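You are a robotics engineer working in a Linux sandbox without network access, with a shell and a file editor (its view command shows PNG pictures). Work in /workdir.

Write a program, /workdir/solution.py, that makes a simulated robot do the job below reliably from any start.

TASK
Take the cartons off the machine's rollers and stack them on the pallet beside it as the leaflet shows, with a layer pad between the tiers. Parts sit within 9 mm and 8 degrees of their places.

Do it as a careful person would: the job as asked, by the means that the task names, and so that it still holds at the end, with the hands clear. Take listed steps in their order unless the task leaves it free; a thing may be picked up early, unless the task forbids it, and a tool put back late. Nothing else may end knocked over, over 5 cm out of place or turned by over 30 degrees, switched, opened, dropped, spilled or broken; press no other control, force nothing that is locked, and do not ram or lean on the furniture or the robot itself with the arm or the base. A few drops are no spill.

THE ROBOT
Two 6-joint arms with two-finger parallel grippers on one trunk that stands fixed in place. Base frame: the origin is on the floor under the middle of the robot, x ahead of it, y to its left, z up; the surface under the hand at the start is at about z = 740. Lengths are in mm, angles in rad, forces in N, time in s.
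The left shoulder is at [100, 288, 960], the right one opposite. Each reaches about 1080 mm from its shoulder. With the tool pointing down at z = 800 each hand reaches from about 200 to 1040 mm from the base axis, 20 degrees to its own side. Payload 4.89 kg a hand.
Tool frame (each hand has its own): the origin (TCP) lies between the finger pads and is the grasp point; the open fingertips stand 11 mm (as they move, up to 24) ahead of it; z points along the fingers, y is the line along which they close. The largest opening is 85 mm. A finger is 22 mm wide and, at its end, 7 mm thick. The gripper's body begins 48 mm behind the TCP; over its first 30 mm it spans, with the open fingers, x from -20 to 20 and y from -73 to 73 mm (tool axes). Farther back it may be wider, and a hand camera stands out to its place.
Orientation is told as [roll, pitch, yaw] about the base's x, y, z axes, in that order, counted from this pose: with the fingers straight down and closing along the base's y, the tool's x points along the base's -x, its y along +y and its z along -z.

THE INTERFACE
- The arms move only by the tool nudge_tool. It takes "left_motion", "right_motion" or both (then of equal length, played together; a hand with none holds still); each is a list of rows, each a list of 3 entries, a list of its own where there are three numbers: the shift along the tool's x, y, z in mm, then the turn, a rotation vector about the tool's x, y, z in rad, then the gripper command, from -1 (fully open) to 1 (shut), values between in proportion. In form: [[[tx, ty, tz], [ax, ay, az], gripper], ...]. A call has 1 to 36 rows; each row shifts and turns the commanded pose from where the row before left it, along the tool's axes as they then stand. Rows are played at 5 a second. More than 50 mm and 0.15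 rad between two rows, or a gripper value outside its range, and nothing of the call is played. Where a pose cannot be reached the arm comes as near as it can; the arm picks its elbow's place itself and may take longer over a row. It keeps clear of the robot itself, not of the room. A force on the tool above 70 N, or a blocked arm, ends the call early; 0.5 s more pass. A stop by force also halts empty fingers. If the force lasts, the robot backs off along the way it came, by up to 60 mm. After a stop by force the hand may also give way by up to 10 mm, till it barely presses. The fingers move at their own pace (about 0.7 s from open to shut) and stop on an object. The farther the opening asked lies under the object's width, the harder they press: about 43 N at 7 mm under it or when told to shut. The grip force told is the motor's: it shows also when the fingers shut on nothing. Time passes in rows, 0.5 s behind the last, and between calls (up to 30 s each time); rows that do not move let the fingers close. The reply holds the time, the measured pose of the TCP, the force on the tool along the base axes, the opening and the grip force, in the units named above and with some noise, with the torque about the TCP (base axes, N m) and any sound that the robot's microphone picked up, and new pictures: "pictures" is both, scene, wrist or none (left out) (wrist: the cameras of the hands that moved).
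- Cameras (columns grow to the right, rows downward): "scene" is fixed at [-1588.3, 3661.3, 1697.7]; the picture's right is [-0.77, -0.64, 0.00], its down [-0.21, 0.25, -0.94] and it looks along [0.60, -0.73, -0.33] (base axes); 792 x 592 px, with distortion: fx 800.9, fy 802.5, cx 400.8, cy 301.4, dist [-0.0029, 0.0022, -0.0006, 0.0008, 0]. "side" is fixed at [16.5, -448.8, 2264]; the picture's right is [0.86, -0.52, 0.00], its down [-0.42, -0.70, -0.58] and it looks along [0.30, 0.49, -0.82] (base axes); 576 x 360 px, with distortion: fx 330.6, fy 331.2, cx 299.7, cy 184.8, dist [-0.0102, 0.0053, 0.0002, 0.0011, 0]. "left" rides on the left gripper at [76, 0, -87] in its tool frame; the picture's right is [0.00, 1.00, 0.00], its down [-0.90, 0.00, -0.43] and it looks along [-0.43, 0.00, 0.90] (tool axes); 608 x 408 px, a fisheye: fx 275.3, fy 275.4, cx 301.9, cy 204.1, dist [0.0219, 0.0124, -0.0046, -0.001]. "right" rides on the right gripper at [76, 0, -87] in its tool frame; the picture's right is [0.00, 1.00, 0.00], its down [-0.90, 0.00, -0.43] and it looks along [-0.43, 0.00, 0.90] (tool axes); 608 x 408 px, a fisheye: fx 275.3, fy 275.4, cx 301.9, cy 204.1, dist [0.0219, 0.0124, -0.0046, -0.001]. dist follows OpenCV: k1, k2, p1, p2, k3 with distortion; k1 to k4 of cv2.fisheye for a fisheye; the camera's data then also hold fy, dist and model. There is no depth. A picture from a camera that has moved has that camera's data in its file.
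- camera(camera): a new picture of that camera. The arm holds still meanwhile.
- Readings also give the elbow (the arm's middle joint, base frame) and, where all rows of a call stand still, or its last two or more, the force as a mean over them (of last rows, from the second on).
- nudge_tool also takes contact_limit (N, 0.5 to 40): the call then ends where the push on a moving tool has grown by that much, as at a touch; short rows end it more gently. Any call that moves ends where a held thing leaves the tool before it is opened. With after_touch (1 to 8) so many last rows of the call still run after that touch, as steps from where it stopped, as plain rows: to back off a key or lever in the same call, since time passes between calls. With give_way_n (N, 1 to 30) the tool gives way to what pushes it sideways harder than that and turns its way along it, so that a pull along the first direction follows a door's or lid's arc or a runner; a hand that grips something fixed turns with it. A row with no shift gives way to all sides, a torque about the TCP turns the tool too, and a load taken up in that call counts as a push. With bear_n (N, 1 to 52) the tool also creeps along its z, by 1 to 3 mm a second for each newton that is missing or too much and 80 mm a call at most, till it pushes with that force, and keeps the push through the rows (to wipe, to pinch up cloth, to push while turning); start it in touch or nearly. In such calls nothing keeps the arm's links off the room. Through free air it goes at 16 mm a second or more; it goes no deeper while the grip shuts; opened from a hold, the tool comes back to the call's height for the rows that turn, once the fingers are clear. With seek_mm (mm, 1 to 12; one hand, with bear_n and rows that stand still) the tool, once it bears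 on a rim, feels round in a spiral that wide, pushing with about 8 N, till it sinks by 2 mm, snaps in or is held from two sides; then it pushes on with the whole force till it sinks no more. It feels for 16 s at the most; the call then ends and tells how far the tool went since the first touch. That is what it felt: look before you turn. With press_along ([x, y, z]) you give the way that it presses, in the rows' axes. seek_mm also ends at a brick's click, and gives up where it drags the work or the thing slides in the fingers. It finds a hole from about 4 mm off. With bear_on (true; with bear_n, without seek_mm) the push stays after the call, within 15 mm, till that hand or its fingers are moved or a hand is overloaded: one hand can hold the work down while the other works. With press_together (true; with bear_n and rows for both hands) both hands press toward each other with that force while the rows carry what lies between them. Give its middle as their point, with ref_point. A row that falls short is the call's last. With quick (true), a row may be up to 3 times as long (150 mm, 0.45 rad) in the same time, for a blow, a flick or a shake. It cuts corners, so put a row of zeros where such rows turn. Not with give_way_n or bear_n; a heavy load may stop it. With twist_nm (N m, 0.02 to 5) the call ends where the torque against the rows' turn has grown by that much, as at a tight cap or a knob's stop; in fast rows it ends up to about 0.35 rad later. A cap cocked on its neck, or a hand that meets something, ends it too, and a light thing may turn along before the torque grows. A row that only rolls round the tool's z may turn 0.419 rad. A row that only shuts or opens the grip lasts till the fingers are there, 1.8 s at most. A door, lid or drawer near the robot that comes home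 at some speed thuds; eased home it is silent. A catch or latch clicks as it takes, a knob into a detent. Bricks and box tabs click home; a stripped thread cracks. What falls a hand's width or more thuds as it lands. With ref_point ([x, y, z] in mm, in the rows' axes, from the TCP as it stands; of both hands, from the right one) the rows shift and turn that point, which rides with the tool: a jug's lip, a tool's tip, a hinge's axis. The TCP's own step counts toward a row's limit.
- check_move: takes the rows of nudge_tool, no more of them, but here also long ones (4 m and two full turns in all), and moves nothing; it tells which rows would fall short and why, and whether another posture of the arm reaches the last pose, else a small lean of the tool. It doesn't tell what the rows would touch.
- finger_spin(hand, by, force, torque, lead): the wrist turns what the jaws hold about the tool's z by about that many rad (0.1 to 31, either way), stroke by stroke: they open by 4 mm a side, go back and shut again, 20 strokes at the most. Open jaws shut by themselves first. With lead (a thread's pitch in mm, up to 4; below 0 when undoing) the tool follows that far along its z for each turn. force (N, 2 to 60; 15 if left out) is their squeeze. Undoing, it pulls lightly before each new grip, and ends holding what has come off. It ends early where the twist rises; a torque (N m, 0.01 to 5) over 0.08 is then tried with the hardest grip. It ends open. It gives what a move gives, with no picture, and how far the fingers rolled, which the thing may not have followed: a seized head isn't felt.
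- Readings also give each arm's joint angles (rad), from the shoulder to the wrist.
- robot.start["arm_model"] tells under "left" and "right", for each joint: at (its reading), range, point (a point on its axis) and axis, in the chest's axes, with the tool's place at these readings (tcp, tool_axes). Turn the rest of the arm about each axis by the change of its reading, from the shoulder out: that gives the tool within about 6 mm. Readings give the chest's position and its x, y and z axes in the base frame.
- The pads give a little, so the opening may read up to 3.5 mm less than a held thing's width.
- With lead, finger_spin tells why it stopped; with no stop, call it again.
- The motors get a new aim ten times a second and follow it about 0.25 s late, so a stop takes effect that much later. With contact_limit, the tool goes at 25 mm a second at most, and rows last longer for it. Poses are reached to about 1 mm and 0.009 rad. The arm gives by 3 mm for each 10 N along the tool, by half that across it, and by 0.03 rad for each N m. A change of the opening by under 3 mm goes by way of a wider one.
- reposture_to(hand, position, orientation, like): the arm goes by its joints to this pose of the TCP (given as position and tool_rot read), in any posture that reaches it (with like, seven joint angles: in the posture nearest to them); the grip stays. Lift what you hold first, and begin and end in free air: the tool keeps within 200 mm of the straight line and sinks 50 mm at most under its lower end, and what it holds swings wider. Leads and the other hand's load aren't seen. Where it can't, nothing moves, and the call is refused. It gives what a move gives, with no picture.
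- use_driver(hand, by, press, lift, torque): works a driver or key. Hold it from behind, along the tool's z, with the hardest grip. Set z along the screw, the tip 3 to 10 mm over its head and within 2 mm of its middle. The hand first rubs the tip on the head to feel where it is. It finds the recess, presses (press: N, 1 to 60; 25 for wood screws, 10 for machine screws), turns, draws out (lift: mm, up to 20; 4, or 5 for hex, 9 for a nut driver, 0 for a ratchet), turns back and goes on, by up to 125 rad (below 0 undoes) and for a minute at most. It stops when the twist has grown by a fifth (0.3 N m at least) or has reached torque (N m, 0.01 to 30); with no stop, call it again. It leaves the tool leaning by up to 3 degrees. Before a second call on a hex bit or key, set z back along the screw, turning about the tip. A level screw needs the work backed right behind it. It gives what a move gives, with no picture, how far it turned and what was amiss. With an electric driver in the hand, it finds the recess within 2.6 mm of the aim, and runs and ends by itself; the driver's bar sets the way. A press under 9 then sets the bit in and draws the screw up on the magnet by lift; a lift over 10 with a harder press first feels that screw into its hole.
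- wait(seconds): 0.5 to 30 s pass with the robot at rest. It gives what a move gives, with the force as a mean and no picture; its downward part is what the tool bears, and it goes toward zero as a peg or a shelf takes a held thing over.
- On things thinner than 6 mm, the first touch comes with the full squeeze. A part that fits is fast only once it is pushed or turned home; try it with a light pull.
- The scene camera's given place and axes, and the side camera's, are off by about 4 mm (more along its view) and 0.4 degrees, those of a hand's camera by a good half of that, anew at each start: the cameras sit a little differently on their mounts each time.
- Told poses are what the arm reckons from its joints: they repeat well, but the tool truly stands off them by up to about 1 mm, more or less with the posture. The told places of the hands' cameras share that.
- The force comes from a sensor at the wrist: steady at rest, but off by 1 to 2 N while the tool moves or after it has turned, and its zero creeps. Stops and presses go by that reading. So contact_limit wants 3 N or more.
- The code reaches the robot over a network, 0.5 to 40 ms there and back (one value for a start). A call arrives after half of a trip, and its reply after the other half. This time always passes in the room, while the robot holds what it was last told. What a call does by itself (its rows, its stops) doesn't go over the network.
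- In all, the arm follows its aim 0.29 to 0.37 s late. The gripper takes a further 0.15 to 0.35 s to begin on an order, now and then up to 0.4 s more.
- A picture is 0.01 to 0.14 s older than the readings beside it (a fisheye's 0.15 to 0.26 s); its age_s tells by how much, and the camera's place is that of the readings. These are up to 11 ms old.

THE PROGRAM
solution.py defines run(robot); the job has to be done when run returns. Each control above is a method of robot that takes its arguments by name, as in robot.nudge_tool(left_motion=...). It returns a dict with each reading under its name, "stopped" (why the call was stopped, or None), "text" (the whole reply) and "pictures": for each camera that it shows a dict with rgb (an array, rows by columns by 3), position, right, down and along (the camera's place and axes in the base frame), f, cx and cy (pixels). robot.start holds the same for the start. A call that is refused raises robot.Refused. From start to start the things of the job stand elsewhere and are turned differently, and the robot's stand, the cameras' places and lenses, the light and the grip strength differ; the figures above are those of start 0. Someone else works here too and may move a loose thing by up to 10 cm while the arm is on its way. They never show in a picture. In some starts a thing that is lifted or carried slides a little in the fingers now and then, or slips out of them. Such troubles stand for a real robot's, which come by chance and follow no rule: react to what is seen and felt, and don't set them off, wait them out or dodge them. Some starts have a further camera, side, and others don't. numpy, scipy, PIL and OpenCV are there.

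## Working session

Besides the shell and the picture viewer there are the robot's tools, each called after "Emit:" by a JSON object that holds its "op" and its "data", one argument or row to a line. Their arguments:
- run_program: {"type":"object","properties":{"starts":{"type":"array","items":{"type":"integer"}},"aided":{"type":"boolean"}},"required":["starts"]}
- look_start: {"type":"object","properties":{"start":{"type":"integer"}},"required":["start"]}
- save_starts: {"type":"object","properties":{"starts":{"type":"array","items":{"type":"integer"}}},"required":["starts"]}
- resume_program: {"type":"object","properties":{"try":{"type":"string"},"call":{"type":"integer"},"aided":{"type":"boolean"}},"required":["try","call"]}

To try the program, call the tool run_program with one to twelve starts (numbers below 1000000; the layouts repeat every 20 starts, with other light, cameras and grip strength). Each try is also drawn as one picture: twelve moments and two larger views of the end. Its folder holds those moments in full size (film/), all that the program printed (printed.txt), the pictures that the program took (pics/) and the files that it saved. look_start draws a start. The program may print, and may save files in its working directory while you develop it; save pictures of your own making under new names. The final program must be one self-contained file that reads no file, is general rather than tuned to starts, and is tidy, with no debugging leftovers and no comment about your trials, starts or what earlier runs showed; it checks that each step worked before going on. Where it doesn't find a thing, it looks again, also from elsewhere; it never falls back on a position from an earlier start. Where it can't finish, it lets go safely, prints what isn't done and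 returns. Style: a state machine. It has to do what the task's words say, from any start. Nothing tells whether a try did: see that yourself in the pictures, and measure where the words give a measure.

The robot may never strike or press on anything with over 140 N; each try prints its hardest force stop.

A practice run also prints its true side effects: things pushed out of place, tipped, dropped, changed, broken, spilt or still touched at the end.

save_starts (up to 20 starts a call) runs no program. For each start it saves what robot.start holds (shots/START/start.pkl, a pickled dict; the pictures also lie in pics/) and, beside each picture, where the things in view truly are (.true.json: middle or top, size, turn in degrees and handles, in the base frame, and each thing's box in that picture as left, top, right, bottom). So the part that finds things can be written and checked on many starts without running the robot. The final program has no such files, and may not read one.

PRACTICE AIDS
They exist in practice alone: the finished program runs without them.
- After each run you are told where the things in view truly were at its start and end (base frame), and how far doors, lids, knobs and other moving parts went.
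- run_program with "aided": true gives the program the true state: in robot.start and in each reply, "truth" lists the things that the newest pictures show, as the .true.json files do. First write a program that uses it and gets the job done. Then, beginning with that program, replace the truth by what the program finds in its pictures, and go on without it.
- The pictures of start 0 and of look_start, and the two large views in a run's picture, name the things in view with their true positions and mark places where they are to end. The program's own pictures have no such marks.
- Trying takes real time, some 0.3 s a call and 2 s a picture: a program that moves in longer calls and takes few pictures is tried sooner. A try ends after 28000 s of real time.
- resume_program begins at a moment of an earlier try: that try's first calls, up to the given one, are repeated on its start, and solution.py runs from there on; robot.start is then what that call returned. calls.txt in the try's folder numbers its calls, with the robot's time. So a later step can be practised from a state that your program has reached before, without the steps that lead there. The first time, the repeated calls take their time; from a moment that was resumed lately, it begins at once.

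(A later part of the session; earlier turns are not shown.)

```bash
cd /workdir && cat src/c_vision.py
```

```text
# ---------------------------------------------------------------- seeing

FAR = 5000.0
GLARE = 232             # where the picture is brighter than this, it shows nothing


class View:
    """One picture of a hand camera, with the place that it was taken from."""

    def __init__(self, picture, tool, opening, mount, wood):
        self.told = pose(picture['position'])
        self.told[:3, :3] = np.transpose([picture['right'], picture['down'], picture['along']])
        self.frame, self.tool, self.wood = self.told @ mount, tool, wood
        self.focal = np.array([picture['f'], picture['fy']], np.float32)
        self.centre = np.array([picture['cx'], picture['cy']], np.float32)
        self.lens = [float(k) for k in picture['dist'][:4]]
        self.rgb = np.asarray(picture['rgb'], np.float32)
        self.cache = {}

        # The way that every second pixel looks, and how far it sees before it meets the gripper.
        rows, columns = self.rgb.shape[:2]
        self.rays = self.rays_at(np.stack(np.meshgrid(np.arange(0, columns, 2), np.arange(0, rows, 2)), -1) + 0.5)
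        gripper = self.depth([block.moved(tool) for block in gripper_blocks(opening)])
        gripper = np.where(self.rays @ self.frame[:3, 2] > 0.47, np.minimum(gripper, FAR), 0).astype(np.float32)
        self.sight = cv2.erode(gripper, np.ones((5, 5)), borderValue=0)
        self.clear = self.sight == FAR
        self.sight[cv2.erode(self.rgb.min(-1), np.ones((7, 7)))[::2, ::2] > GLARE] = 0
        self.cache.clear()

    def stretch(self, angle):
        square, k = angle * angle, self.lens
        return 1 + square * (k[0] + square * (k[1] + square * (k[2] + square * k[3])))

    def pixels(self, points):
        """Pixels of points that are given in the camera's frame."""
        radius = np.maximum(np.hypot(points[..., 0], points[..., 1]), 1e-6)
        angle = np.minimum(np.arctan2(radius, points[..., 2]), 1.4)
        return points[..., :2] * (angle * self.stretch(angle) / radius)[..., None] * self.focal + self.centre

    def rays_at(self, pixels):
        """The way, in base axes, that each pixel looks."""
        flat = (pixels - self.centre) / self.focal
        radius = np.maximum(np.linalg.norm(flat, axis=-1, keepdims=True), 1e-6)
        angle = radius / self.stretch(radius / self.stretch(radius))
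        rays = np.concatenate([flat * np.sin(angle) / radius, np.cos(angle)], -1)
        return (rays @ self.frame[:3, :3].T).astype(np.float32)

    def cached(self, key, make):
        if key not in self.cache:
            self.cache[key] = make()
        return self.cache[key]

    def depth(self, blocks):
        """Distance to the nearest of these blocks for every second pixel."""
        result = np.full(self.rays.shape[:2], np.inf, np.float32)
        for block in blocks:
            np.minimum(result, self.cached(block.key, lambda: block.hit(place(self.frame), self.rays)), result)
        return result

    def blurred(self, sigma):
        """The logarithm of the colours, so that contrasts don't depend on the exposure."""
        return self.cached(sigma, lambda: cv2.GaussianBlur(np.log(self.rgb + 30), (0, 0), sigma))

    def texture(self):
        """Near 0 on plain surfaces, near 1 on print, rollers and edges."""
        def make():
            detail = np.abs(self.blurred(0.8) - self.blurred(2.2)).max(-1)
            return np.clip((cv2.GaussianBlur(detail, (0, 0), 1.5) - 0.008) / 0.03, 0, 1)
        return self.cached('texture', make)

    def strokes(self):
        """The ends of the longer straight lines in the picture that have a plain surface beside them."""
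        def make():
            grey = np.clip(110 * (self.blurred(0.8).mean(-1) - 3.4), 0, 255).astype(np.uint8)
            ends = cv2.createLineSegmentDetector(cv2.LSD_REFINE_STD, 1.0, 0.6, 0.8).detect(grey)[0]
            ends = np.zeros((0, 2, 2)) if ends is None else ends.reshape(-1, 2, 2)
            ends = ends[np.linalg.norm(ends[:, 1] - ends[:, 0], axis=1) > 22]
            across = unit((ends[:, 1] - ends[:, 0])[:, ::-1] * (1, -1))
            along = np.linspace(ends[:, 0], ends[:, 1], 7)[1:-1]
            beside = [sample(self.texture(), along + offset * across).mean(0) for offset in (-14, -9, 9, 14)]
            return ends[np.min(beside, 0) < 0.45]
        return self.cached('strokes', make)

    def likeness(self, shape):
        """From -1 to 1: how well each pixel's colour suits this kind of part."""
        def blue():
            red, green, blue = np.moveaxis(self.blurred(2.2), -1, 0)
            return np.clip((blue - (red + green) / 2 - 0.2) / 0.12, -1, 1)

        def bright():
            grey = self.blurred(0.8).mean(-1)
            grey = cv2.morphologyEx(grey, cv2.MORPH_CLOSE, np.ones((3, 3)))
            grey = cv2.morphologyEx(grey, cv2.MORPH_OPEN, np.ones((7, 7)))
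            light = np.percentile(grey[::2, ::2][self.clear], 96)
            return np.clip((cv2.GaussianBlur(grey, (0, 0), 2) - light + 0.5) / 0.25, -1, 1)
        return self.cached('blue', blue) if shape is PAD else self.cached('bright', bright)


def sample(image, pixels, method=cv2.INTER_LINEAR):
    """The image's values at any array of pixels."""
    flat = np.asarray(pixels, np.float32).reshape(-1, 2)
    padded = np.zeros((len(flat) // 1024 + 1, 1024, 2), np.float32)
    padded.reshape(-1, 2)[:len(flat)] = flat
    values = cv2.remap(image, padded, None, method)
    return values.reshape((-1,) + image.shape[2:])[:len(flat)].reshape(pixels.shape[:-1] + image.shape[2:])


class Evidence:
    """What one view says about poses of a shape, where the given blocks are known to stand."""

    def __init__(self, view, shape, blocks=(), bright_blocks=()):
        self.view, self.shape = view, shape
        depth = np.minimum(view.depth(blocks), FAR)
        self.sight = np.minimum(cv2.erode(depth, np.ones((3, 3))) + 8, view.sight + 2)
        self.explained = (view.depth(bright_blocks) <= depth).astype(np.uint8)

    def ignore(self, shape, frame):
        """Leave out the pixels on the lines of a known thing, so that they aren't taken for another's."""
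        pixels, seen, _ = self.project(self.local(frame[None]), *shape.samples())
        for line, visible in zip(pixels.reshape(-1, 4, 2), seen.reshape(-1, 4)):
            if visible.any():
                margin = 0.2 * (line[-1] - line[0])
                ends = np.rint(4 * (np.array([line[0] - margin, line[-1] + margin]) - 0.5)).astype(int)
                cv2.line(self.sight, ends[0].tolist(), ends[1].tolist(), 0, 2, shift=3)

    def project(self, local, points, normals):
        """Pixels of points of the shape, and whether they face the camera with nothing before them."""
        seen = apply(local.astype(np.float32), points.astype(np.float32))
        length = np.sqrt(np.einsum('...k,...k', seen, seen))
        pixels = self.view.pixels(seen)
        eye = -np.einsum('nij,ni->nj', local[:, :3, :3], place(local))
        facing = np.max([eye @ n.T - (points * n).sum(-1) for n in normals], 0) > 0.12 * length
        return pixels, facing & (length < sample(self.sight, pixels / 2 - 0.25, cv2.INTER_NEAREST)), length

    def lines(self, local, blur):
        """How clearly each line shows (0 to 1), and its weight (0 where it is hidden)."""
        shape = self.shape
        pixels, seen, length = self.project(local, *shape.samples())
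        seen = seen.reshape(len(local), -1, 4)
        used = seen.sum(-1) > np.where(shape.kind == SEAM_END, 3, 1)
        pixels, seen = pixels.reshape(seen.shape + (2,))[used], seen[used].astype(np.float32)
        along = pixels[:, -1] - pixels[:, 0]
        span = np.hypot(along[:, 0], along[:, 1]) + 1e-6
        across = np.stack([-along[:, 1], along[:, 0]], -1) / span[:, None]
        wanted = shape.softness * max(blur * self.view.focal[0] / length.mean(), 1.1)
        step = min((1.1, 1.6, 2.4, 3.6, 5.4), key=lambda s: abs(np.log(s / wanted)))
        kind = np.broadcast_to(shape.kind, used.shape)[used]
        dark = kind != EDGE
        offsets = np.where(dark[:, None], (-2, 0, 2, 4), (-3, -1, 1, 3)).astype(np.float32) * step
        spots = pixels.swapaxes(0, 1)[:, None] + offsets.T[..., None] * across
        colours = sample(self.view.blurred(round(0.6 * step, 1)), spots)
        shares = seen / seen.sum(1, keepdims=True)
        shares[kind == SEAM_END] = (0.5, 0.5, -0.5, -0.5)
        profile = (colours * shares.T[:, None, :, None]).sum(0)
        rise = np.diff(profile, axis=0) @ shape.tint
        size = np.sqrt(np.einsum('...k,...k', rise, rise))
        edge = size[1] / (size.sum(0) + 0.04)
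        down, up = -rise[0].sum(-1), rise[1].sum(-1)
        ridge = np.maximum(np.minimum(down, up), 0) / (np.maximum(np.abs(down), np.abs(up)) + 0.12 / step)
        clarity, weight = np.zeros((2,) + used.shape)
        clarity[used] = np.where(dark, ridge, edge)
        weight[used] = np.minimum(span / 12, 1) * seen.mean(1)
        return clarity, weight * shape.weight

    def spots(self, local):
        """Sums over the visible spots: how well their colour suits, and how well their texture does."""
        shape = self.shape
        pixels, seen, _ = self.project(local, shape.spot_points, [shape.spot_normals])
        likeness = self.view.likeness(shape)
        colour = sample(likeness, pixels)
        known = sample(self.explained, pixels / 2, cv2.INTER_NEAREST) > 0
        colour = np.where(known, np.minimum(colour, 0), colour)
        lit = (self.view.frame[2, :3] @ local[:, :3, :3]) @ shape.spot_normals.T > 0.4
        colour = np.where(lit, colour, 0.3 * colour + 0.1)
        texture = sample(self.view.texture(), pixels)
        texture = np.where(shape.printed, texture - 0.6, 0.15 - texture)
        return (seen * colour).sum(1), (seen * texture).sum(1)

    def warmth(self, frame):
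        """Red less blue at the plain spots that are in sight, compared with the pallet's wood."""
        shape = self.shape
        pixels, seen, _ = self.project(self.local(frame[None]), shape.spot_points, [shape.spot_normals])
        red, _, blue = sample(self.view.blurred(1.0), pixels[0][seen[0] & ~shape.printed]).T
        return red - blue - self.view.wood

    def local(self, poses):
        return inverse(self.view.frame) @ poses

    def score(self, poses, blur):
        local = self.local(poses)
        clarity, weight = self.lines(local, blur)
        colour, texture = self.spots(local)
        return ((clarity - 0.25) * weight).sum(1) + 0.1 * colour + 0.25 * texture


def find_edges(evidence, plausible, count):
    """The ends of the straight edges in space on which most views agree, out of those that are plausible."""
    eyes, strokes = [place(e.view.frame) for e in evidence], []
    for e in evidence:
        ends = e.view.strokes()
        free = sample(e.sight, np.linspace(ends[:, 0], ends[:, 1], 7) / 2, cv2.INTER_NEAREST) > 150
        strokes.append(e.view.rays_at(ends[free.mean(0) > 0.5]))
    normals = [unit(np.cross(rays[:, 0], rays[:, 1])) for rays in strokes]
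    edges = np.zeros((0, 2, 3))
    for i, j in itertools.permutations(range(len(evidence)), 2):
        depth = (normals[j] @ (eyes[j] - eyes[i]))[:, None, None] / (
            np.einsum('nek,mk->mne', strokes[i], normals[j]) + 1e-9)
        ends = (eyes[i] + depth[..., None] * strokes[i])[np.abs(normals[j] @ normals[i].T) < 0.98]
        edges = np.r_[edges, ends[plausible(ends)]]
    support = np.zeros(len(edges))
    for eye, rays, normal in zip(eyes, strokes, normals):
        seen, way = unit(edges - eye), rays[:, 1] - rays[:, 0]
        share = (seen @ way.T - (rays[:, 0] * way).sum(-1)) / (way * way).sum(-1)
        common = np.ptp(np.clip(share, 0, 1), axis=1) / np.maximum(np.ptp(share, axis=1), 1)
        support += (common * (np.abs(seen @ normal.T).max(1) < 0.01)).max(1, initial=0)
    merit = (support - 1.4) * np.sqrt(np.linalg.norm(edges[:, 1] - edges[:, 0], axis=1))
    chosen, left = [], np.argsort(-merit)[:(merit > 0).sum()]
    while len(left) and len(chosen) < count:
        chosen.append(edges[left[0]])
        apart = [np.linalg.norm(edges[left] - ends, axis=-1).max(-1) for ends in (chosen[-1], chosen[-1][::-1])]
        left = left[np.minimum(*apart) > 6]
    return np.reshape(chosen, (-1, 2, 3))


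def frames_along(lines):
    """A frame at the start of each line, with its x along the line."""
    way = unit(lines[:, 1] - lines[:, 0])
    side = unit(np.cross(UP + 0.01, way))
    frames = pose(lines[:, 0])
    frames[:, :3, :3] = np.stack([way, side, np.cross(way, side)], -1)
    return frames


def poses_along(shape, edges):
    """Poses of a carton, rolled in every way, in which one of its landmarks lies on one of these edges."""
    edges, landmarks = np.r_[edges, edges[:, ::-1]], np.array(shape.landmarks)
    seen, whole = (np.linalg.norm(lines[:, 1] - lines[:, 0], axis=1) for lines in (edges, landmarks))
    e, m = np.nonzero((seen[:, None] < whole + 8) & ((whole > 100) | (seen[:, None] > 0.6 * whole)))
    rolls = pose(turn=np.outer(np.arange(20) * np.pi / 10, (1, 0, 0)))
    return (frames_along(edges)[e, None] @ rolls @ inverse(frames_along(landmarks))[m, None]).reshape(-1, 4, 4)


def optimise(score, starts, spread, blurs, tries=80):
    """Climb from each row of parameters in starts to a peak of score(parameters, blur).

    It is the cross-entropy method: one round for each blur, each drawn round the best of the last.
    """
    means = np.array(starts, float)
    count, size = means.shape
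    covariance = np.tile(np.eye(size), (count, 1, 1))
    ranks = np.log(tries // 6 + 1) - np.log(np.arange(1, tries // 6 + 1))
    ranks /= ranks.sum()
    for blur in blurs:
        steps = RNG.standard_normal((count, tries, size)) @ np.linalg.cholesky(covariance).swapaxes(1, 2)
        steps[:, 0] = 0
        scores = score((means[:, None] + steps * spread).reshape(-1, size), blur).reshape(count, tries)
        best = np.take_along_axis(steps, np.argsort(-scores, 1)[:, :len(ranks), None], 1)
        means += ranks @ best * spread
        covariance = 0.25 * covariance + 0.6 * np.einsum('k,nki,nkj->nij', ranks, best, best)
    return means, score(means, blurs[-1])


def distinct(poses, scores, count, symmetry, apart):
    """Indices of the best poses, no two of them nearly the same."""
    chosen, left = [], np.argsort(-scores)
    while len(left) and len(chosen) < count:
        chosen.append(left[0])
        left = left[mismatch(poses[left], poses[left[0]], symmetry, 60) > apart]
    return np.array(chosen, int)


def mismatch(poses, other, symmetry, lever):
    """The distance between poses of a part, with their turn counted at that lever."""
    twins = other @ level(0, 0, 0, np.arange(0, 2 * np.pi - 0.1, symmetry))
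    trace = np.einsum('...ij,tij->...t', poses[..., :3, :3], twins[:, :3, :3]).max(-1)
    return np.hypot(distance(poses, other), lever * np.arccos(np.clip((trace - 1) / 2, -1, 1)))


class Fit:
    """Fits a shape to some views. The penalty, a function of poses, speaks for what is possible."""

    ROUGH, FINE, FINEST = (3.5, 3.5, 2.5, 2.0), (2.0, 1.5, 1.2, 1.0, 0.8), (0.8, 0.8, 0.6, 0.6)
    SPREAD = np.array([3, 3, 3, 0.06, 0.06, 0.05])

    def __init__(self, shape, evidence, penalty=None):
        self.shape, self.evidence, self.penalty = shape, evidence, penalty or (lambda poses: 0.0)
        self.pivot = None       # the frame in which poses are varied; else base axes at the part's middle

    def score(self, poses, blur):
        return np.concatenate([sum(e.score(some, blur) for e in self.evidence) - self.penalty(some)
                               for some in np.array_split(poses, len(poses) // 1500 + 1)])

    def colour(self, poses):
        return np.concatenate([sum(sum(e.spots(e.local(some))) for e in self.evidence)
                               for some in np.array_split(poses, len(poses) // 4000 + 1)])

    def clarity(self, frame):
        """How clearly the lines show on average at this pose, and how much of them is in sight."""
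        lines = [e.lines(e.local(frame[None]), 1.0) for e in self.evidence]
        weight = sum(w.sum() for _, w in lines)
        return sum((c * w).sum() for c, w in lines) / max(weight, 1e-6), weight

    def warmth(self, frame):
        values = np.concatenate([e.warmth(frame) for e in self.evidence])
        return np.median(values) if len(values) else 0.0

    def varied(self, poses, steps):
        pivot = pose(place(poses)) if self.pivot is None else self.pivot
        return pivot @ pose(steps[:, :3], steps[:, 3:]) @ inverse(pivot) @ poses

    def climb(self, poses, spread, blurs):
        """Each pose led to the peak next to it, the best first, and their scores."""
        def score(steps, blur):
            return self.score(self.varied(np.repeat(poses, len(steps) // len(poses), 0), steps), blur)
        steps, scores = optimise(score, np.zeros((len(poses), 6)), spread, blurs, 16 * np.count_nonzero(spread))
        order = np.argsort(-scores)
        return self.varied(poses, steps)[order], scores[order]

    def refine(self, poses, free):
        poses, _ = self.climb(poses, 0.4 * self.SPREAD * free, self.FINE)
        # Most lines run along a part and say nothing about that way, so it is searched step by step.
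        slid = poses[:, None] @ level(np.arange(-16, 17), 0, 0)
        steps = self.score(slid.reshape(-1, 4, 4), 0.8).reshape(len(poses), -1).argmax(1)
        return self.climb(slid[np.arange(len(poses)), steps], 0.15 * self.SPREAD * free, self.FINEST)

    def polish(self, poses, free):
        """The best of the poses, after new starts from round the best one have had their chance."""
        for _ in range(2):
            refined, _ = self.refine(poses, free)
            poses = np.r_[refined, poses[:1]]
            best = poses[np.argmax(self.score(poses, self.FINEST[-1]))]
            steps = RNG.normal(0, self.SPREAD * free * (0.6, 0.3, 0.3, 1, 1.5, 1), (4, 6))
            poses = np.r_[[best], self.varied(best, steps)]
        return best

    def best(self, guesses, free, rough=8, fine=2, apart=9.0):
        """The best poses near the guesses, best first, and their scores.

        free tells how far each of the three shifts and three turns may vary.
        """
        symmetry = self.shape.symmetry
        if len(guesses) > 150 * rough:
            guesses = guesses[np.argsort(-self.colour(guesses))[:150 * rough]]
        poses = guesses[distinct(guesses, self.score(guesses, 3.5), rough, symmetry, apart)]
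        poses, scores = self.climb(poses, self.SPREAD * free, self.ROUGH)
        return self.refine(poses[distinct(poses, scores, fine, symmetry, 0.6 * apart)], free)


FLAT, ANY = (1, 1, 0, 0, 0, 1), (1, 1, 1, 1, 1, 1)


def find_pallet(views):
    """The pallet's pose on the table before the robot, or None."""
    fit = Fit(PALLET, [Evidence(view, PALLET) for view in views])
    x, y, yaw = grid(np.arange(400, 900, 7), np.arange(-350, 300, 7), np.arange(-0.3, 0.31, 0.05)).T
    best = fit.best(level(x, y, PALLET_Z - PALLET.half[2], yaw), FLAT, 20, 4)[0][0]
    clarity, weight = fit.clarity(best)
    return best if clarity > 0.3 and weight > 30 else None


def calibrate(views, pallet):
    """How a hand camera sits off its told place, and the pallet's pose, from views of the pallet."""
    evidence = [Evidence(view, PALLET) for view in views]
    spread = np.array([2.5, 2.5, 3.5, 0.004, 0.004, 0.004, 3, 3, 0.006])

    def unpack(v):
        return pose(v[:, :3], v[:, 3:6]), pallet @ level(v[:, 6], v[:, 7], 0, v[:, 8])

    def score(values, blur):
        mounts, pallets = unpack(values)
        lines = [e.lines(inverse(e.view.told @ mounts) @ pallets, blur) for e in evidence]
        seen = sum((c * w).sum(1) / np.maximum(w.sum(1), 1) for c, w in lines)
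        return 100 * seen - 0.1 * ((values[:, :6] / spread[:6]) ** 2).sum(1)

    blurs = np.repeat((3.0, 2.0, 1.2, 0.8), (3, 3, 4, 10))
    values, _ = optimise(score, np.zeros((1, 9)), spread, blurs, 300)
    return [frames[0] for frames in unpack(values)]
```

```bash
cd /workdir && cat src/d_world.py
```

```text
# ---------------------------------------------------------------- what is known of the room

# The leaflet's first tier: x, y from the pallet's middle and yaw, in the order of laying.
PINWHEEL = np.array([(57, -27, np.pi / 2), (-27, -57, 0), (-57, 27, np.pi / 2), (27, 57, 0)])
MIRRORED = PINWHEEL * (-1, 1, 1)
CENTRED = np.zeros((1, 3))
LAYERS = ((BROWN, PINWHEEL), (PAD, CENTRED), (BROWN, MIRRORED), (PAD, CENTRED), (WHITE, PINWHEEL))
NEEDED = {BROWN: 8, WHITE: 4, PAD: 2}
WELL_PLACED = 4.5       # a part further from its place than this, at its ends, is laid again
TOLERABLE = 7.0
SEEN = 0.40             # the least clarity of a part's lines at which it counts as seen
FOUND = 2.0             # the least score for each view at which a search counts as successful


def carton_of(warmth):
    """Brown card looks a little warmer than the pallet's wood, white card much colder."""
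    return WHITE if warmth < -0.04 else BROWN


class Part:
    def __init__(self, shape, frame):
        self.shape, self.frame = shape, frame
        self.lost = False
        self.layings = self.misses = self.nudges = 0
        self.failures = []      # tool poses at which an attempt on it came to nothing

    def blocks(self):
        return [block.moved(self.frame) for block in self.shape.blocks]

    def error(self, slot):
        return mismatch(self.frame, slot, self.shape.symmetry, 55)

    def flat(self):
        return tilt_of(self.frame) < 0.06

    def failures_at(self, tools):
        return sum(mismatch(tools, failure, 2 * np.pi, 50) < 12 for failure in self.failures)


class Relief:
    """The heights of some blocks seen from above, widened (or narrowed) by a margin."""

    CORNER, CELL, SIZE = np.array([150.0, -850.0]), 2.0, (520, 850)

    def __init__(self, blocks, margin=0):
        self.heights = np.zeros(self.SIZE, np.float32)
        for block in blocks:
            corners = block.skin(1e4)
            (x0, y0), (x1, y1) = self.cells(corners.min(0)), self.cells(corners.max(0)) + 1
            points = grid(np.arange(x0, x1), np.arange(y0, y1), (0,)) * self.CELL + (*self.CORNER, 2000)
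            top = 2000 - block.hit(points, -UP[None]).reshape(x1 - x0, y1 - y0)
            self.heights[x0:x1, y0:y1] = np.maximum(self.heights[x0:x1, y0:y1], top)
        disc = cv2.getStructuringElement(cv2.MORPH_ELLIPSE, (1 + 2 * int(abs(margin) / self.CELL),) * 2)
        self.heights = (cv2.dilate if margin > 0 else cv2.erode)(self.heights, disc)

    def cells(self, points):
        return np.clip(np.rint((points[..., :2] - self.CORNER) / self.CELL).astype(int), 0, np.array(self.SIZE) - 1)

    def rise(self, frames, points):
        """How far each frame must rise for its points to rest on the relief."""
        points = apply(frames, points)
        cells = self.cells(points)
        return (self.heights[cells[..., 0], cells[..., 1]] - points[..., 2]).max(-1)

    def rest(self, frames, points):
        rise = np.concatenate([self.rise(some, points) for some in np.array_split(frames, len(frames) // 5000 + 1)])
        return shifted(frames, rise[:, None] * UP)


def clearance(points, blocks):
    """The least distance between the blocks and the points (of each row of points)."""
    low, high = points.reshape(-1, 3).min(0), points.reshape(-1, 3).max(0)
    result = np.full(points.shape[:-2], 60.0)
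    for block in blocks:
        extent = np.abs(block.frame[:3, :3]) @ block.half + 60
        if np.all(place(block.frame) + extent > low) and np.all(place(block.frame) - extent < high):
            result = np.minimum(result, block.gap(points).min(-1))
    return result


class World:
    """The station, which is placed by its pallet, and the parts that were found in it."""

    def __init__(self, pallet):
        self.origin = level(pallet[0, 3], pallet[1, 3], 0, yaw_of(pallet))
        self.pallet, self.parts = Part(PALLET, pallet), []

        def block(x0, x1, y0, y1, top):
            return Box((x0, y0, 600), (x1, y1, top), self.origin)
        table, pallet = block(-238, 600, -575, 720, TABLE_Z), block(-100, 100, -100, 100, PALLET_Z)
        guides = [block(x * 70, x * reach, y * 70, y * 106, top)
                  for x, y in grid((-1, 1), (-1, 1)) for reach, top in ((106, 768), (123, 745))]
        bed = [block(-201, 195, 163, 517, ROLLERS_Z), block(-202, -195, 163, 517, 804),
               block(-201, 195, 163, 170, 796), block(-201, 195, 510, 517, 796)]
        machine = block(185, 520, 148, 532, 930)
        self.easel = [block(205, 260, -575, 40, 850), block(260, 520, -575, 40, 1010)]
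        self.fixed = [table, pallet, machine] + bed + guides
        self.fixed_bright = [pallet, machine] + guides + self.easel

        self.layers, z = [], PALLET_Z
        for shape, pattern in LAYERS:
            x, y, yaw = pattern.T
            self.layers.append((shape, self.origin @ level(x, y, z + shape.half[2], yaw)))
            z += 2 * shape.half[2]

    def at(self, x, y, z):
        """A point given from the pallet's middle, in the base frame."""
        return apply(self.origin, np.array([[x, y, z]], float))[0]

    def local(self, frame):
        return place(inverse(self.origin) @ frame)

    def others(self, but=None):
        return [part for part in self.parts if part is not but and not part.lost]

    def blocks(self, but=None):
        return self.fixed + [block for part in self.others(but) for block in part.blocks()]

    def obstacles(self, but=None):
        """What the hand must keep off: all that is known, and the room in which the leaflet's easel stands."""
        return self.blocks(but) + self.easel

    def sits_in(self, part, slot):
        """Whether the part may stay as it lies. One that is built on, or was often laid, is allowed more."""
        error = part.error(slot)
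        return error < WELL_PLACED or (error < TOLERABLE and (part.layings > 2 or self.burdened(part)))

    def progress(self):
        """The lowest unfinished layer's shape and free slots, and the parts that are in their places."""
        settled = []
        for shape, slots in self.layers:
            free = []
            for slot in slots:
                found = [part for part in self.others() if part.shape is shape and self.sits_in(part, slot)]
                settled += found
                if not found:
                    free.append(slot)
            if free:
                return shape, free, settled
        return None, [], settled

    def over_pallet(self, part):
        points = apply(inverse(self.origin) @ part.frame, part.shape.hull)
        return np.abs(points[:, :2]).max(1).min() < 96 and points[:, 2].max() > PALLET_Z

    def stray(self, part):
        """Whether a part that is not in the stack lies where it is in the way, or would be hard to take later."""
        by_pallet = part.shape is not PAD and np.abs(self.local(part.frame)[:2]).max() < 175
        return by_pallet or self.over_pallet(part) or not part.flat() or part.frame[2, 3] > 835

    def in_lane(self, part):
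        """Whether a carton lies lengthwise down in the lane between the pallet and the rollers."""
        frame = inverse(self.origin) @ part.frame
        x, y, z = place(frame)
        return part.shape is not PAD and abs(x) < 175 and 115 < y < 160 and z < 790 and abs(frame[0, 0]) > 0.9

    def burdened(self, part):
        """Whether another part lies on this one."""
        top = Relief(part.blocks(), -5)
        return any(other.frame[2, 3] > part.frame[2, 3] + 5 and top.rise(other.frame, other.shape.hull) > -60
                   for other in self.others(part))

    @staticmethod
    def beside(parts, candidates):
        """Those candidates that lie close enough to one of the parts to hinder the hand."""
        return [other for other in candidates
                if any(clearance(apply(part.frame, part.shape.hull), other.blocks()) < 40
                       for part in parts if part is not other)]

    def covered(self, part):
        """Whether the part is built into the stack, with others on top of it."""
        above = [other for other in self.others(part)
                 if self.over_pallet(other) and other.flat() and other.frame[2, 3] > part.frame[2, 3] + 15]
        return self.over_pallet(part) and (len(above) > 1 or any(other.shape is PAD for other in above))

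    def fit(self, shape, views, but=None, expected=(), resting=True):
        """A fit of the shape that heeds what else stands there, and leans to any of the expected poses."""
        blocks = self.blocks(but)
        bright = self.fixed_bright + [block for part in self.others(but) if (part.shape is PAD) == (shape is PAD)
                                      for block in part.blocks()]
        points = shape.blocks[0].skin(28)

        def penalty(poses):
            gap = clearance(apply(poses, points), blocks)
            result = 0.4 * len(views) * np.maximum((np.abs(gap) if resting else -gap) - 2.5, 0)
            if len(expected):
                away = np.min([mismatch(poses, frame, shape.symmetry, 55) for frame in expected], 0)
                result += 0.4 * np.log1p((away / 5) ** 2)
            return result
        return Fit(shape, [Evidence(view, shape, blocks, bright) for view in views], penalty)

    def in_sight(self, part, views):
        return self.fit(part.shape, views, part).clarity(part.frame)[1] > 0.25 * part.shape.weight.sum()

    def follow(self, part, views):
        """The pose at which the part is seen close to where it was, or None."""
        fit = self.fit(part.shape, views, part, [part.frame])
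        x, y, yaw = RNG.normal(0, (9, 4, 0.05), (300, 3)).T * (np.arange(300) > 0)
        guesses = turned(shifted(part.frame, np.outer(x, part.frame[:3, 0]) * (1, 1, 0)
                                 + np.outer(y, np.cross(UP, part.frame[:3, 0]))), np.outer(yaw, UP))
        frame = fit.best(guesses, FLAT if part.flat() or len(views) == 1 else ANY, 3, 1)[0][0]
        as_thought, turned_over = (sum(e.score(frame @ pose(turn=[(roll, 0, 0)]), 0.8)[0] for e in fit.evidence)
                                   for roll in (0, np.pi))
        wrong_way_up = part.shape is not PAD and turned_over > as_thought + len(views)
        return frame if fit.clarity(frame)[0] > SEEN and not wrong_way_up else None

    def follow_in_hand(self, part, view, holds):
        """The pose of a held part that may have slid or swung since it sat in these holds, or None."""
        spread = np.repeat([(7, 0, 6, 0, 0.2, 0), (22, 0, 14, 0, 0.7, 0)], (400, 2000), 0)
        free = (1, 0.2, 1, 0.1, 1, 0.1)
        if part.shape is PAD:
            spread, free = spread * (0.3, 0, 0.4, 0, 0.7, 0) + (0, 0, 0, 0, 0, 0.1), (1, 0.2, 1, 0.1, 0.7, 0.7)
        expected = view.tool @ np.array(holds)
        fit = self.fit(part.shape, [view], part, expected, resting=False)
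        fit.pivot = view.tool @ pose((0, 0, 10))
        guesses = fit.varied(expected[0], RNG.normal(0, spread))
        if part.shape is not PAD:
            fit.pivot = view.tool @ pose((50, 0, -14))      # the end under the camera, which shows most sharply
        frame = fit.polish(np.r_[expected, fit.best(guesses, free, 12, 4)[0][:2]], free)
        return frame if fit.clarity(frame)[0] > SEEN else None

    def scatter(self, shape, centre, extent, count, tumbled):
        """Poses in which the shape may have come to rest within that extent of the centre."""
        x, y = (centre[:2] + RNG.uniform(-1, 1, (count, 2)) * extent).T
        poses = level(x, y, 0, RNG.uniform(-np.pi, np.pi, count))
        if tumbled:
            roll, pitch = RNG.uniform(-np.pi, np.pi, count), RNG.uniform(0, np.pi / 2, count)
            if shape is PAD:
                roll = RNG.uniform(-0.8, 0.8, count) * RNG.integers(0, 2, count)
            else:
                square = RNG.choice((0, np.pi / 2, -np.pi / 2, np.pi), count, p=(0.55, 0.17, 0.17, 0.11))
                roll = np.where(RNG.random(count) < 0.6, square, roll)
                pitch = np.where(RNG.random(count) < 0.65, pitch, RNG.choice((0, np.pi / 2), count, p=(0.75, 0.25)))
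            poses = poses @ pose(turn=np.outer(pitch, (0, 1, 0))) @ pose(turn=np.outer(roll, (1, 0, 0)))
        poses = Relief(self.blocks(), -2 if tumbled else -4).rest(poses, shape.blocks[0].skin(19))
        return poses[(poses[:, 2, 3] > TABLE_Z - 5) & (poses[:, 2, 3] < 990)]

    def fresh_fit(self, shape, views):
        """A fit that leaves out the lines of the known things which might be taken for this shape's."""
        fit = self.fit(shape, views)
        for known in [self.pallet] + self.others():
            if (known.shape is PAD) == (shape is PAD):
                for evidence in fit.evidence:
                    evidence.ignore(known.shape, known.frame)
        return fit

    def edge_guesses(self, fit, centre, extent):
        """Poses of a carton that explain an unknown edge round the centre, and that rest on something."""
        relief = Relief(self.blocks(), -8)

        def plausible(ends):
            height, length = -relief.rise(np.eye(4), ends[:, :, None]), np.linalg.norm(ends[:, 1] - ends[:, 0], axis=1)
            return ((np.abs(ends - centre)[..., :2] < np.add(extent, 55)).all((1, 2)) & (length > 25) & (length < 120)
                    & (height.min(1) > -4) & (height.max(1) > 12) & (ends[..., 2].max(1) < 1030))
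        guesses = poses_along(fit.shape, find_edges(fit.evidence, plausible, 80))
        rise = relief.rise(guesses, fit.shape.blocks[0].skin(28))
        guesses = guesses[(rise < 7) & (rise > -25)]
        return guesses[np.argsort(-fit.score(guesses, 3.5))[:1500]] if len(guesses) else guesses

    def search(self, shape, views, centre, extent):
        """The part of this shape, flat or tumbled, that shows best and isn't known yet, with its score; or None."""
        fit = self.fresh_fit(shape, views)
        count = int(1.2 * np.prod(extent))
        flat = fit.best(self.scatter(shape, centre, extent, count, False), FLAT, 10, 3)[0][0]
        poses = np.r_[[flat], fit.best(self.scatter(shape, centre, extent, 3 * count, True), ANY, 20, 3)[0]]
        if shape is not PAD:
            poses = np.r_[poses, fit.best(np.r_[poses, self.edge_guesses(fit, centre, extent)], ANY, 20, 4)[0]]
            best = poses[np.argmax(fit.score(poses, 0.8))]
            # A carton looks much the same when it is rolled by a quarter turn, or slid along itself.
            for roll in np.arange(4) * np.pi / 2:
                slid = best @ pose(np.outer(np.arange(-60, 61, 3), (1, 0, 0)), (roll, 0, 0))
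                poses = np.r_[poses, fit.best(slid, ANY, 3, 1)[0]]
        frame = fit.polish(poses[np.argsort(-fit.score(poses, 0.8))[:2]], ANY)
        if tilt_of(frame) < 0.1:
            frame = self.laid_flat(fit, frame)
        score = fit.score(frame[None], 0.8)[0]
        if fit.clarity(frame)[0] < SEEN or score < FOUND * len(views):
            return None
        return (score, Part(shape, frame)) if shape is PAD or self.is_of_kind(fit, views, frame, score) else None

    def is_of_kind(self, fit, views, frame, score):
        """Whether a carton is of the kind that was fitted to it, going by its colour and by how the other kind fits."""
        other = self.fresh_fit(WHITE if fit.shape is BROWN else BROWN, views)
        rival = other.best(frame @ level(0, 0, (-4, 0, 4)), ANY, 3, 2, 2)[1][0]
        return rival < score * (1.2 if fit.shape is carton_of(fit.warmth(frame)) else 0.8)

    def laid_flat(self, fit, frame):
        """The level pose on the ground under this one, unless the views speak clearly against it."""
        flat = Relief(self.blocks(), -4).rest(level(*place(frame), yaw_of(frame))[None], fit.shape.hull)
        poses, scores = fit.refine(flat, FLAT)
        return poses[0] if scores[0] > 0.85 * fit.score(frame[None], 0.8)[0] else frame

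    def survey(self, shapes, views, centre, extent):
        """Take in the parts of these shapes that lie flat round the centre. Tells whether all are known now."""
        missing = sum(NEEDED[shape] - sum(part.shape is shape for part in self.parts) for shape in shapes)
        found = []
        for shape in shapes:
            guesses = self.scatter(shape, centre, extent, int(1.5 * np.prod(extent)), False)
            poses, scores = self.fresh_fit(shape, views).best(guesses, FLAT, 2 * missing + 8, missing + 4, 25)
            found += [(score, Part(shape, frame)) for frame, score in zip(poses, scores) if score > FOUND * len(views)]
        for _, seen in sorted(found, key=lambda entry: -entry[0]):
            by_colour = carton_of(self.fit(seen.shape, views).warmth(seen.frame))
            for shape in sorted(shapes, key=lambda shape: shape is not by_colour):
                part = Part(shape, shifted(seen.frame, (shape.half - seen.shape.half) * UP))
                wanted = sum(other.shape is shape for other in self.parts) < NEEDED[shape]
                if wanted and clearance(apply(part.frame, 0.8 * shape.hull), self.blocks()) > -1:
                    part.frame = self.follow(part, views)
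                    if part.frame is not None:
                        self.parts.append(part)
                        missing -= 1
        return missing == 0
```

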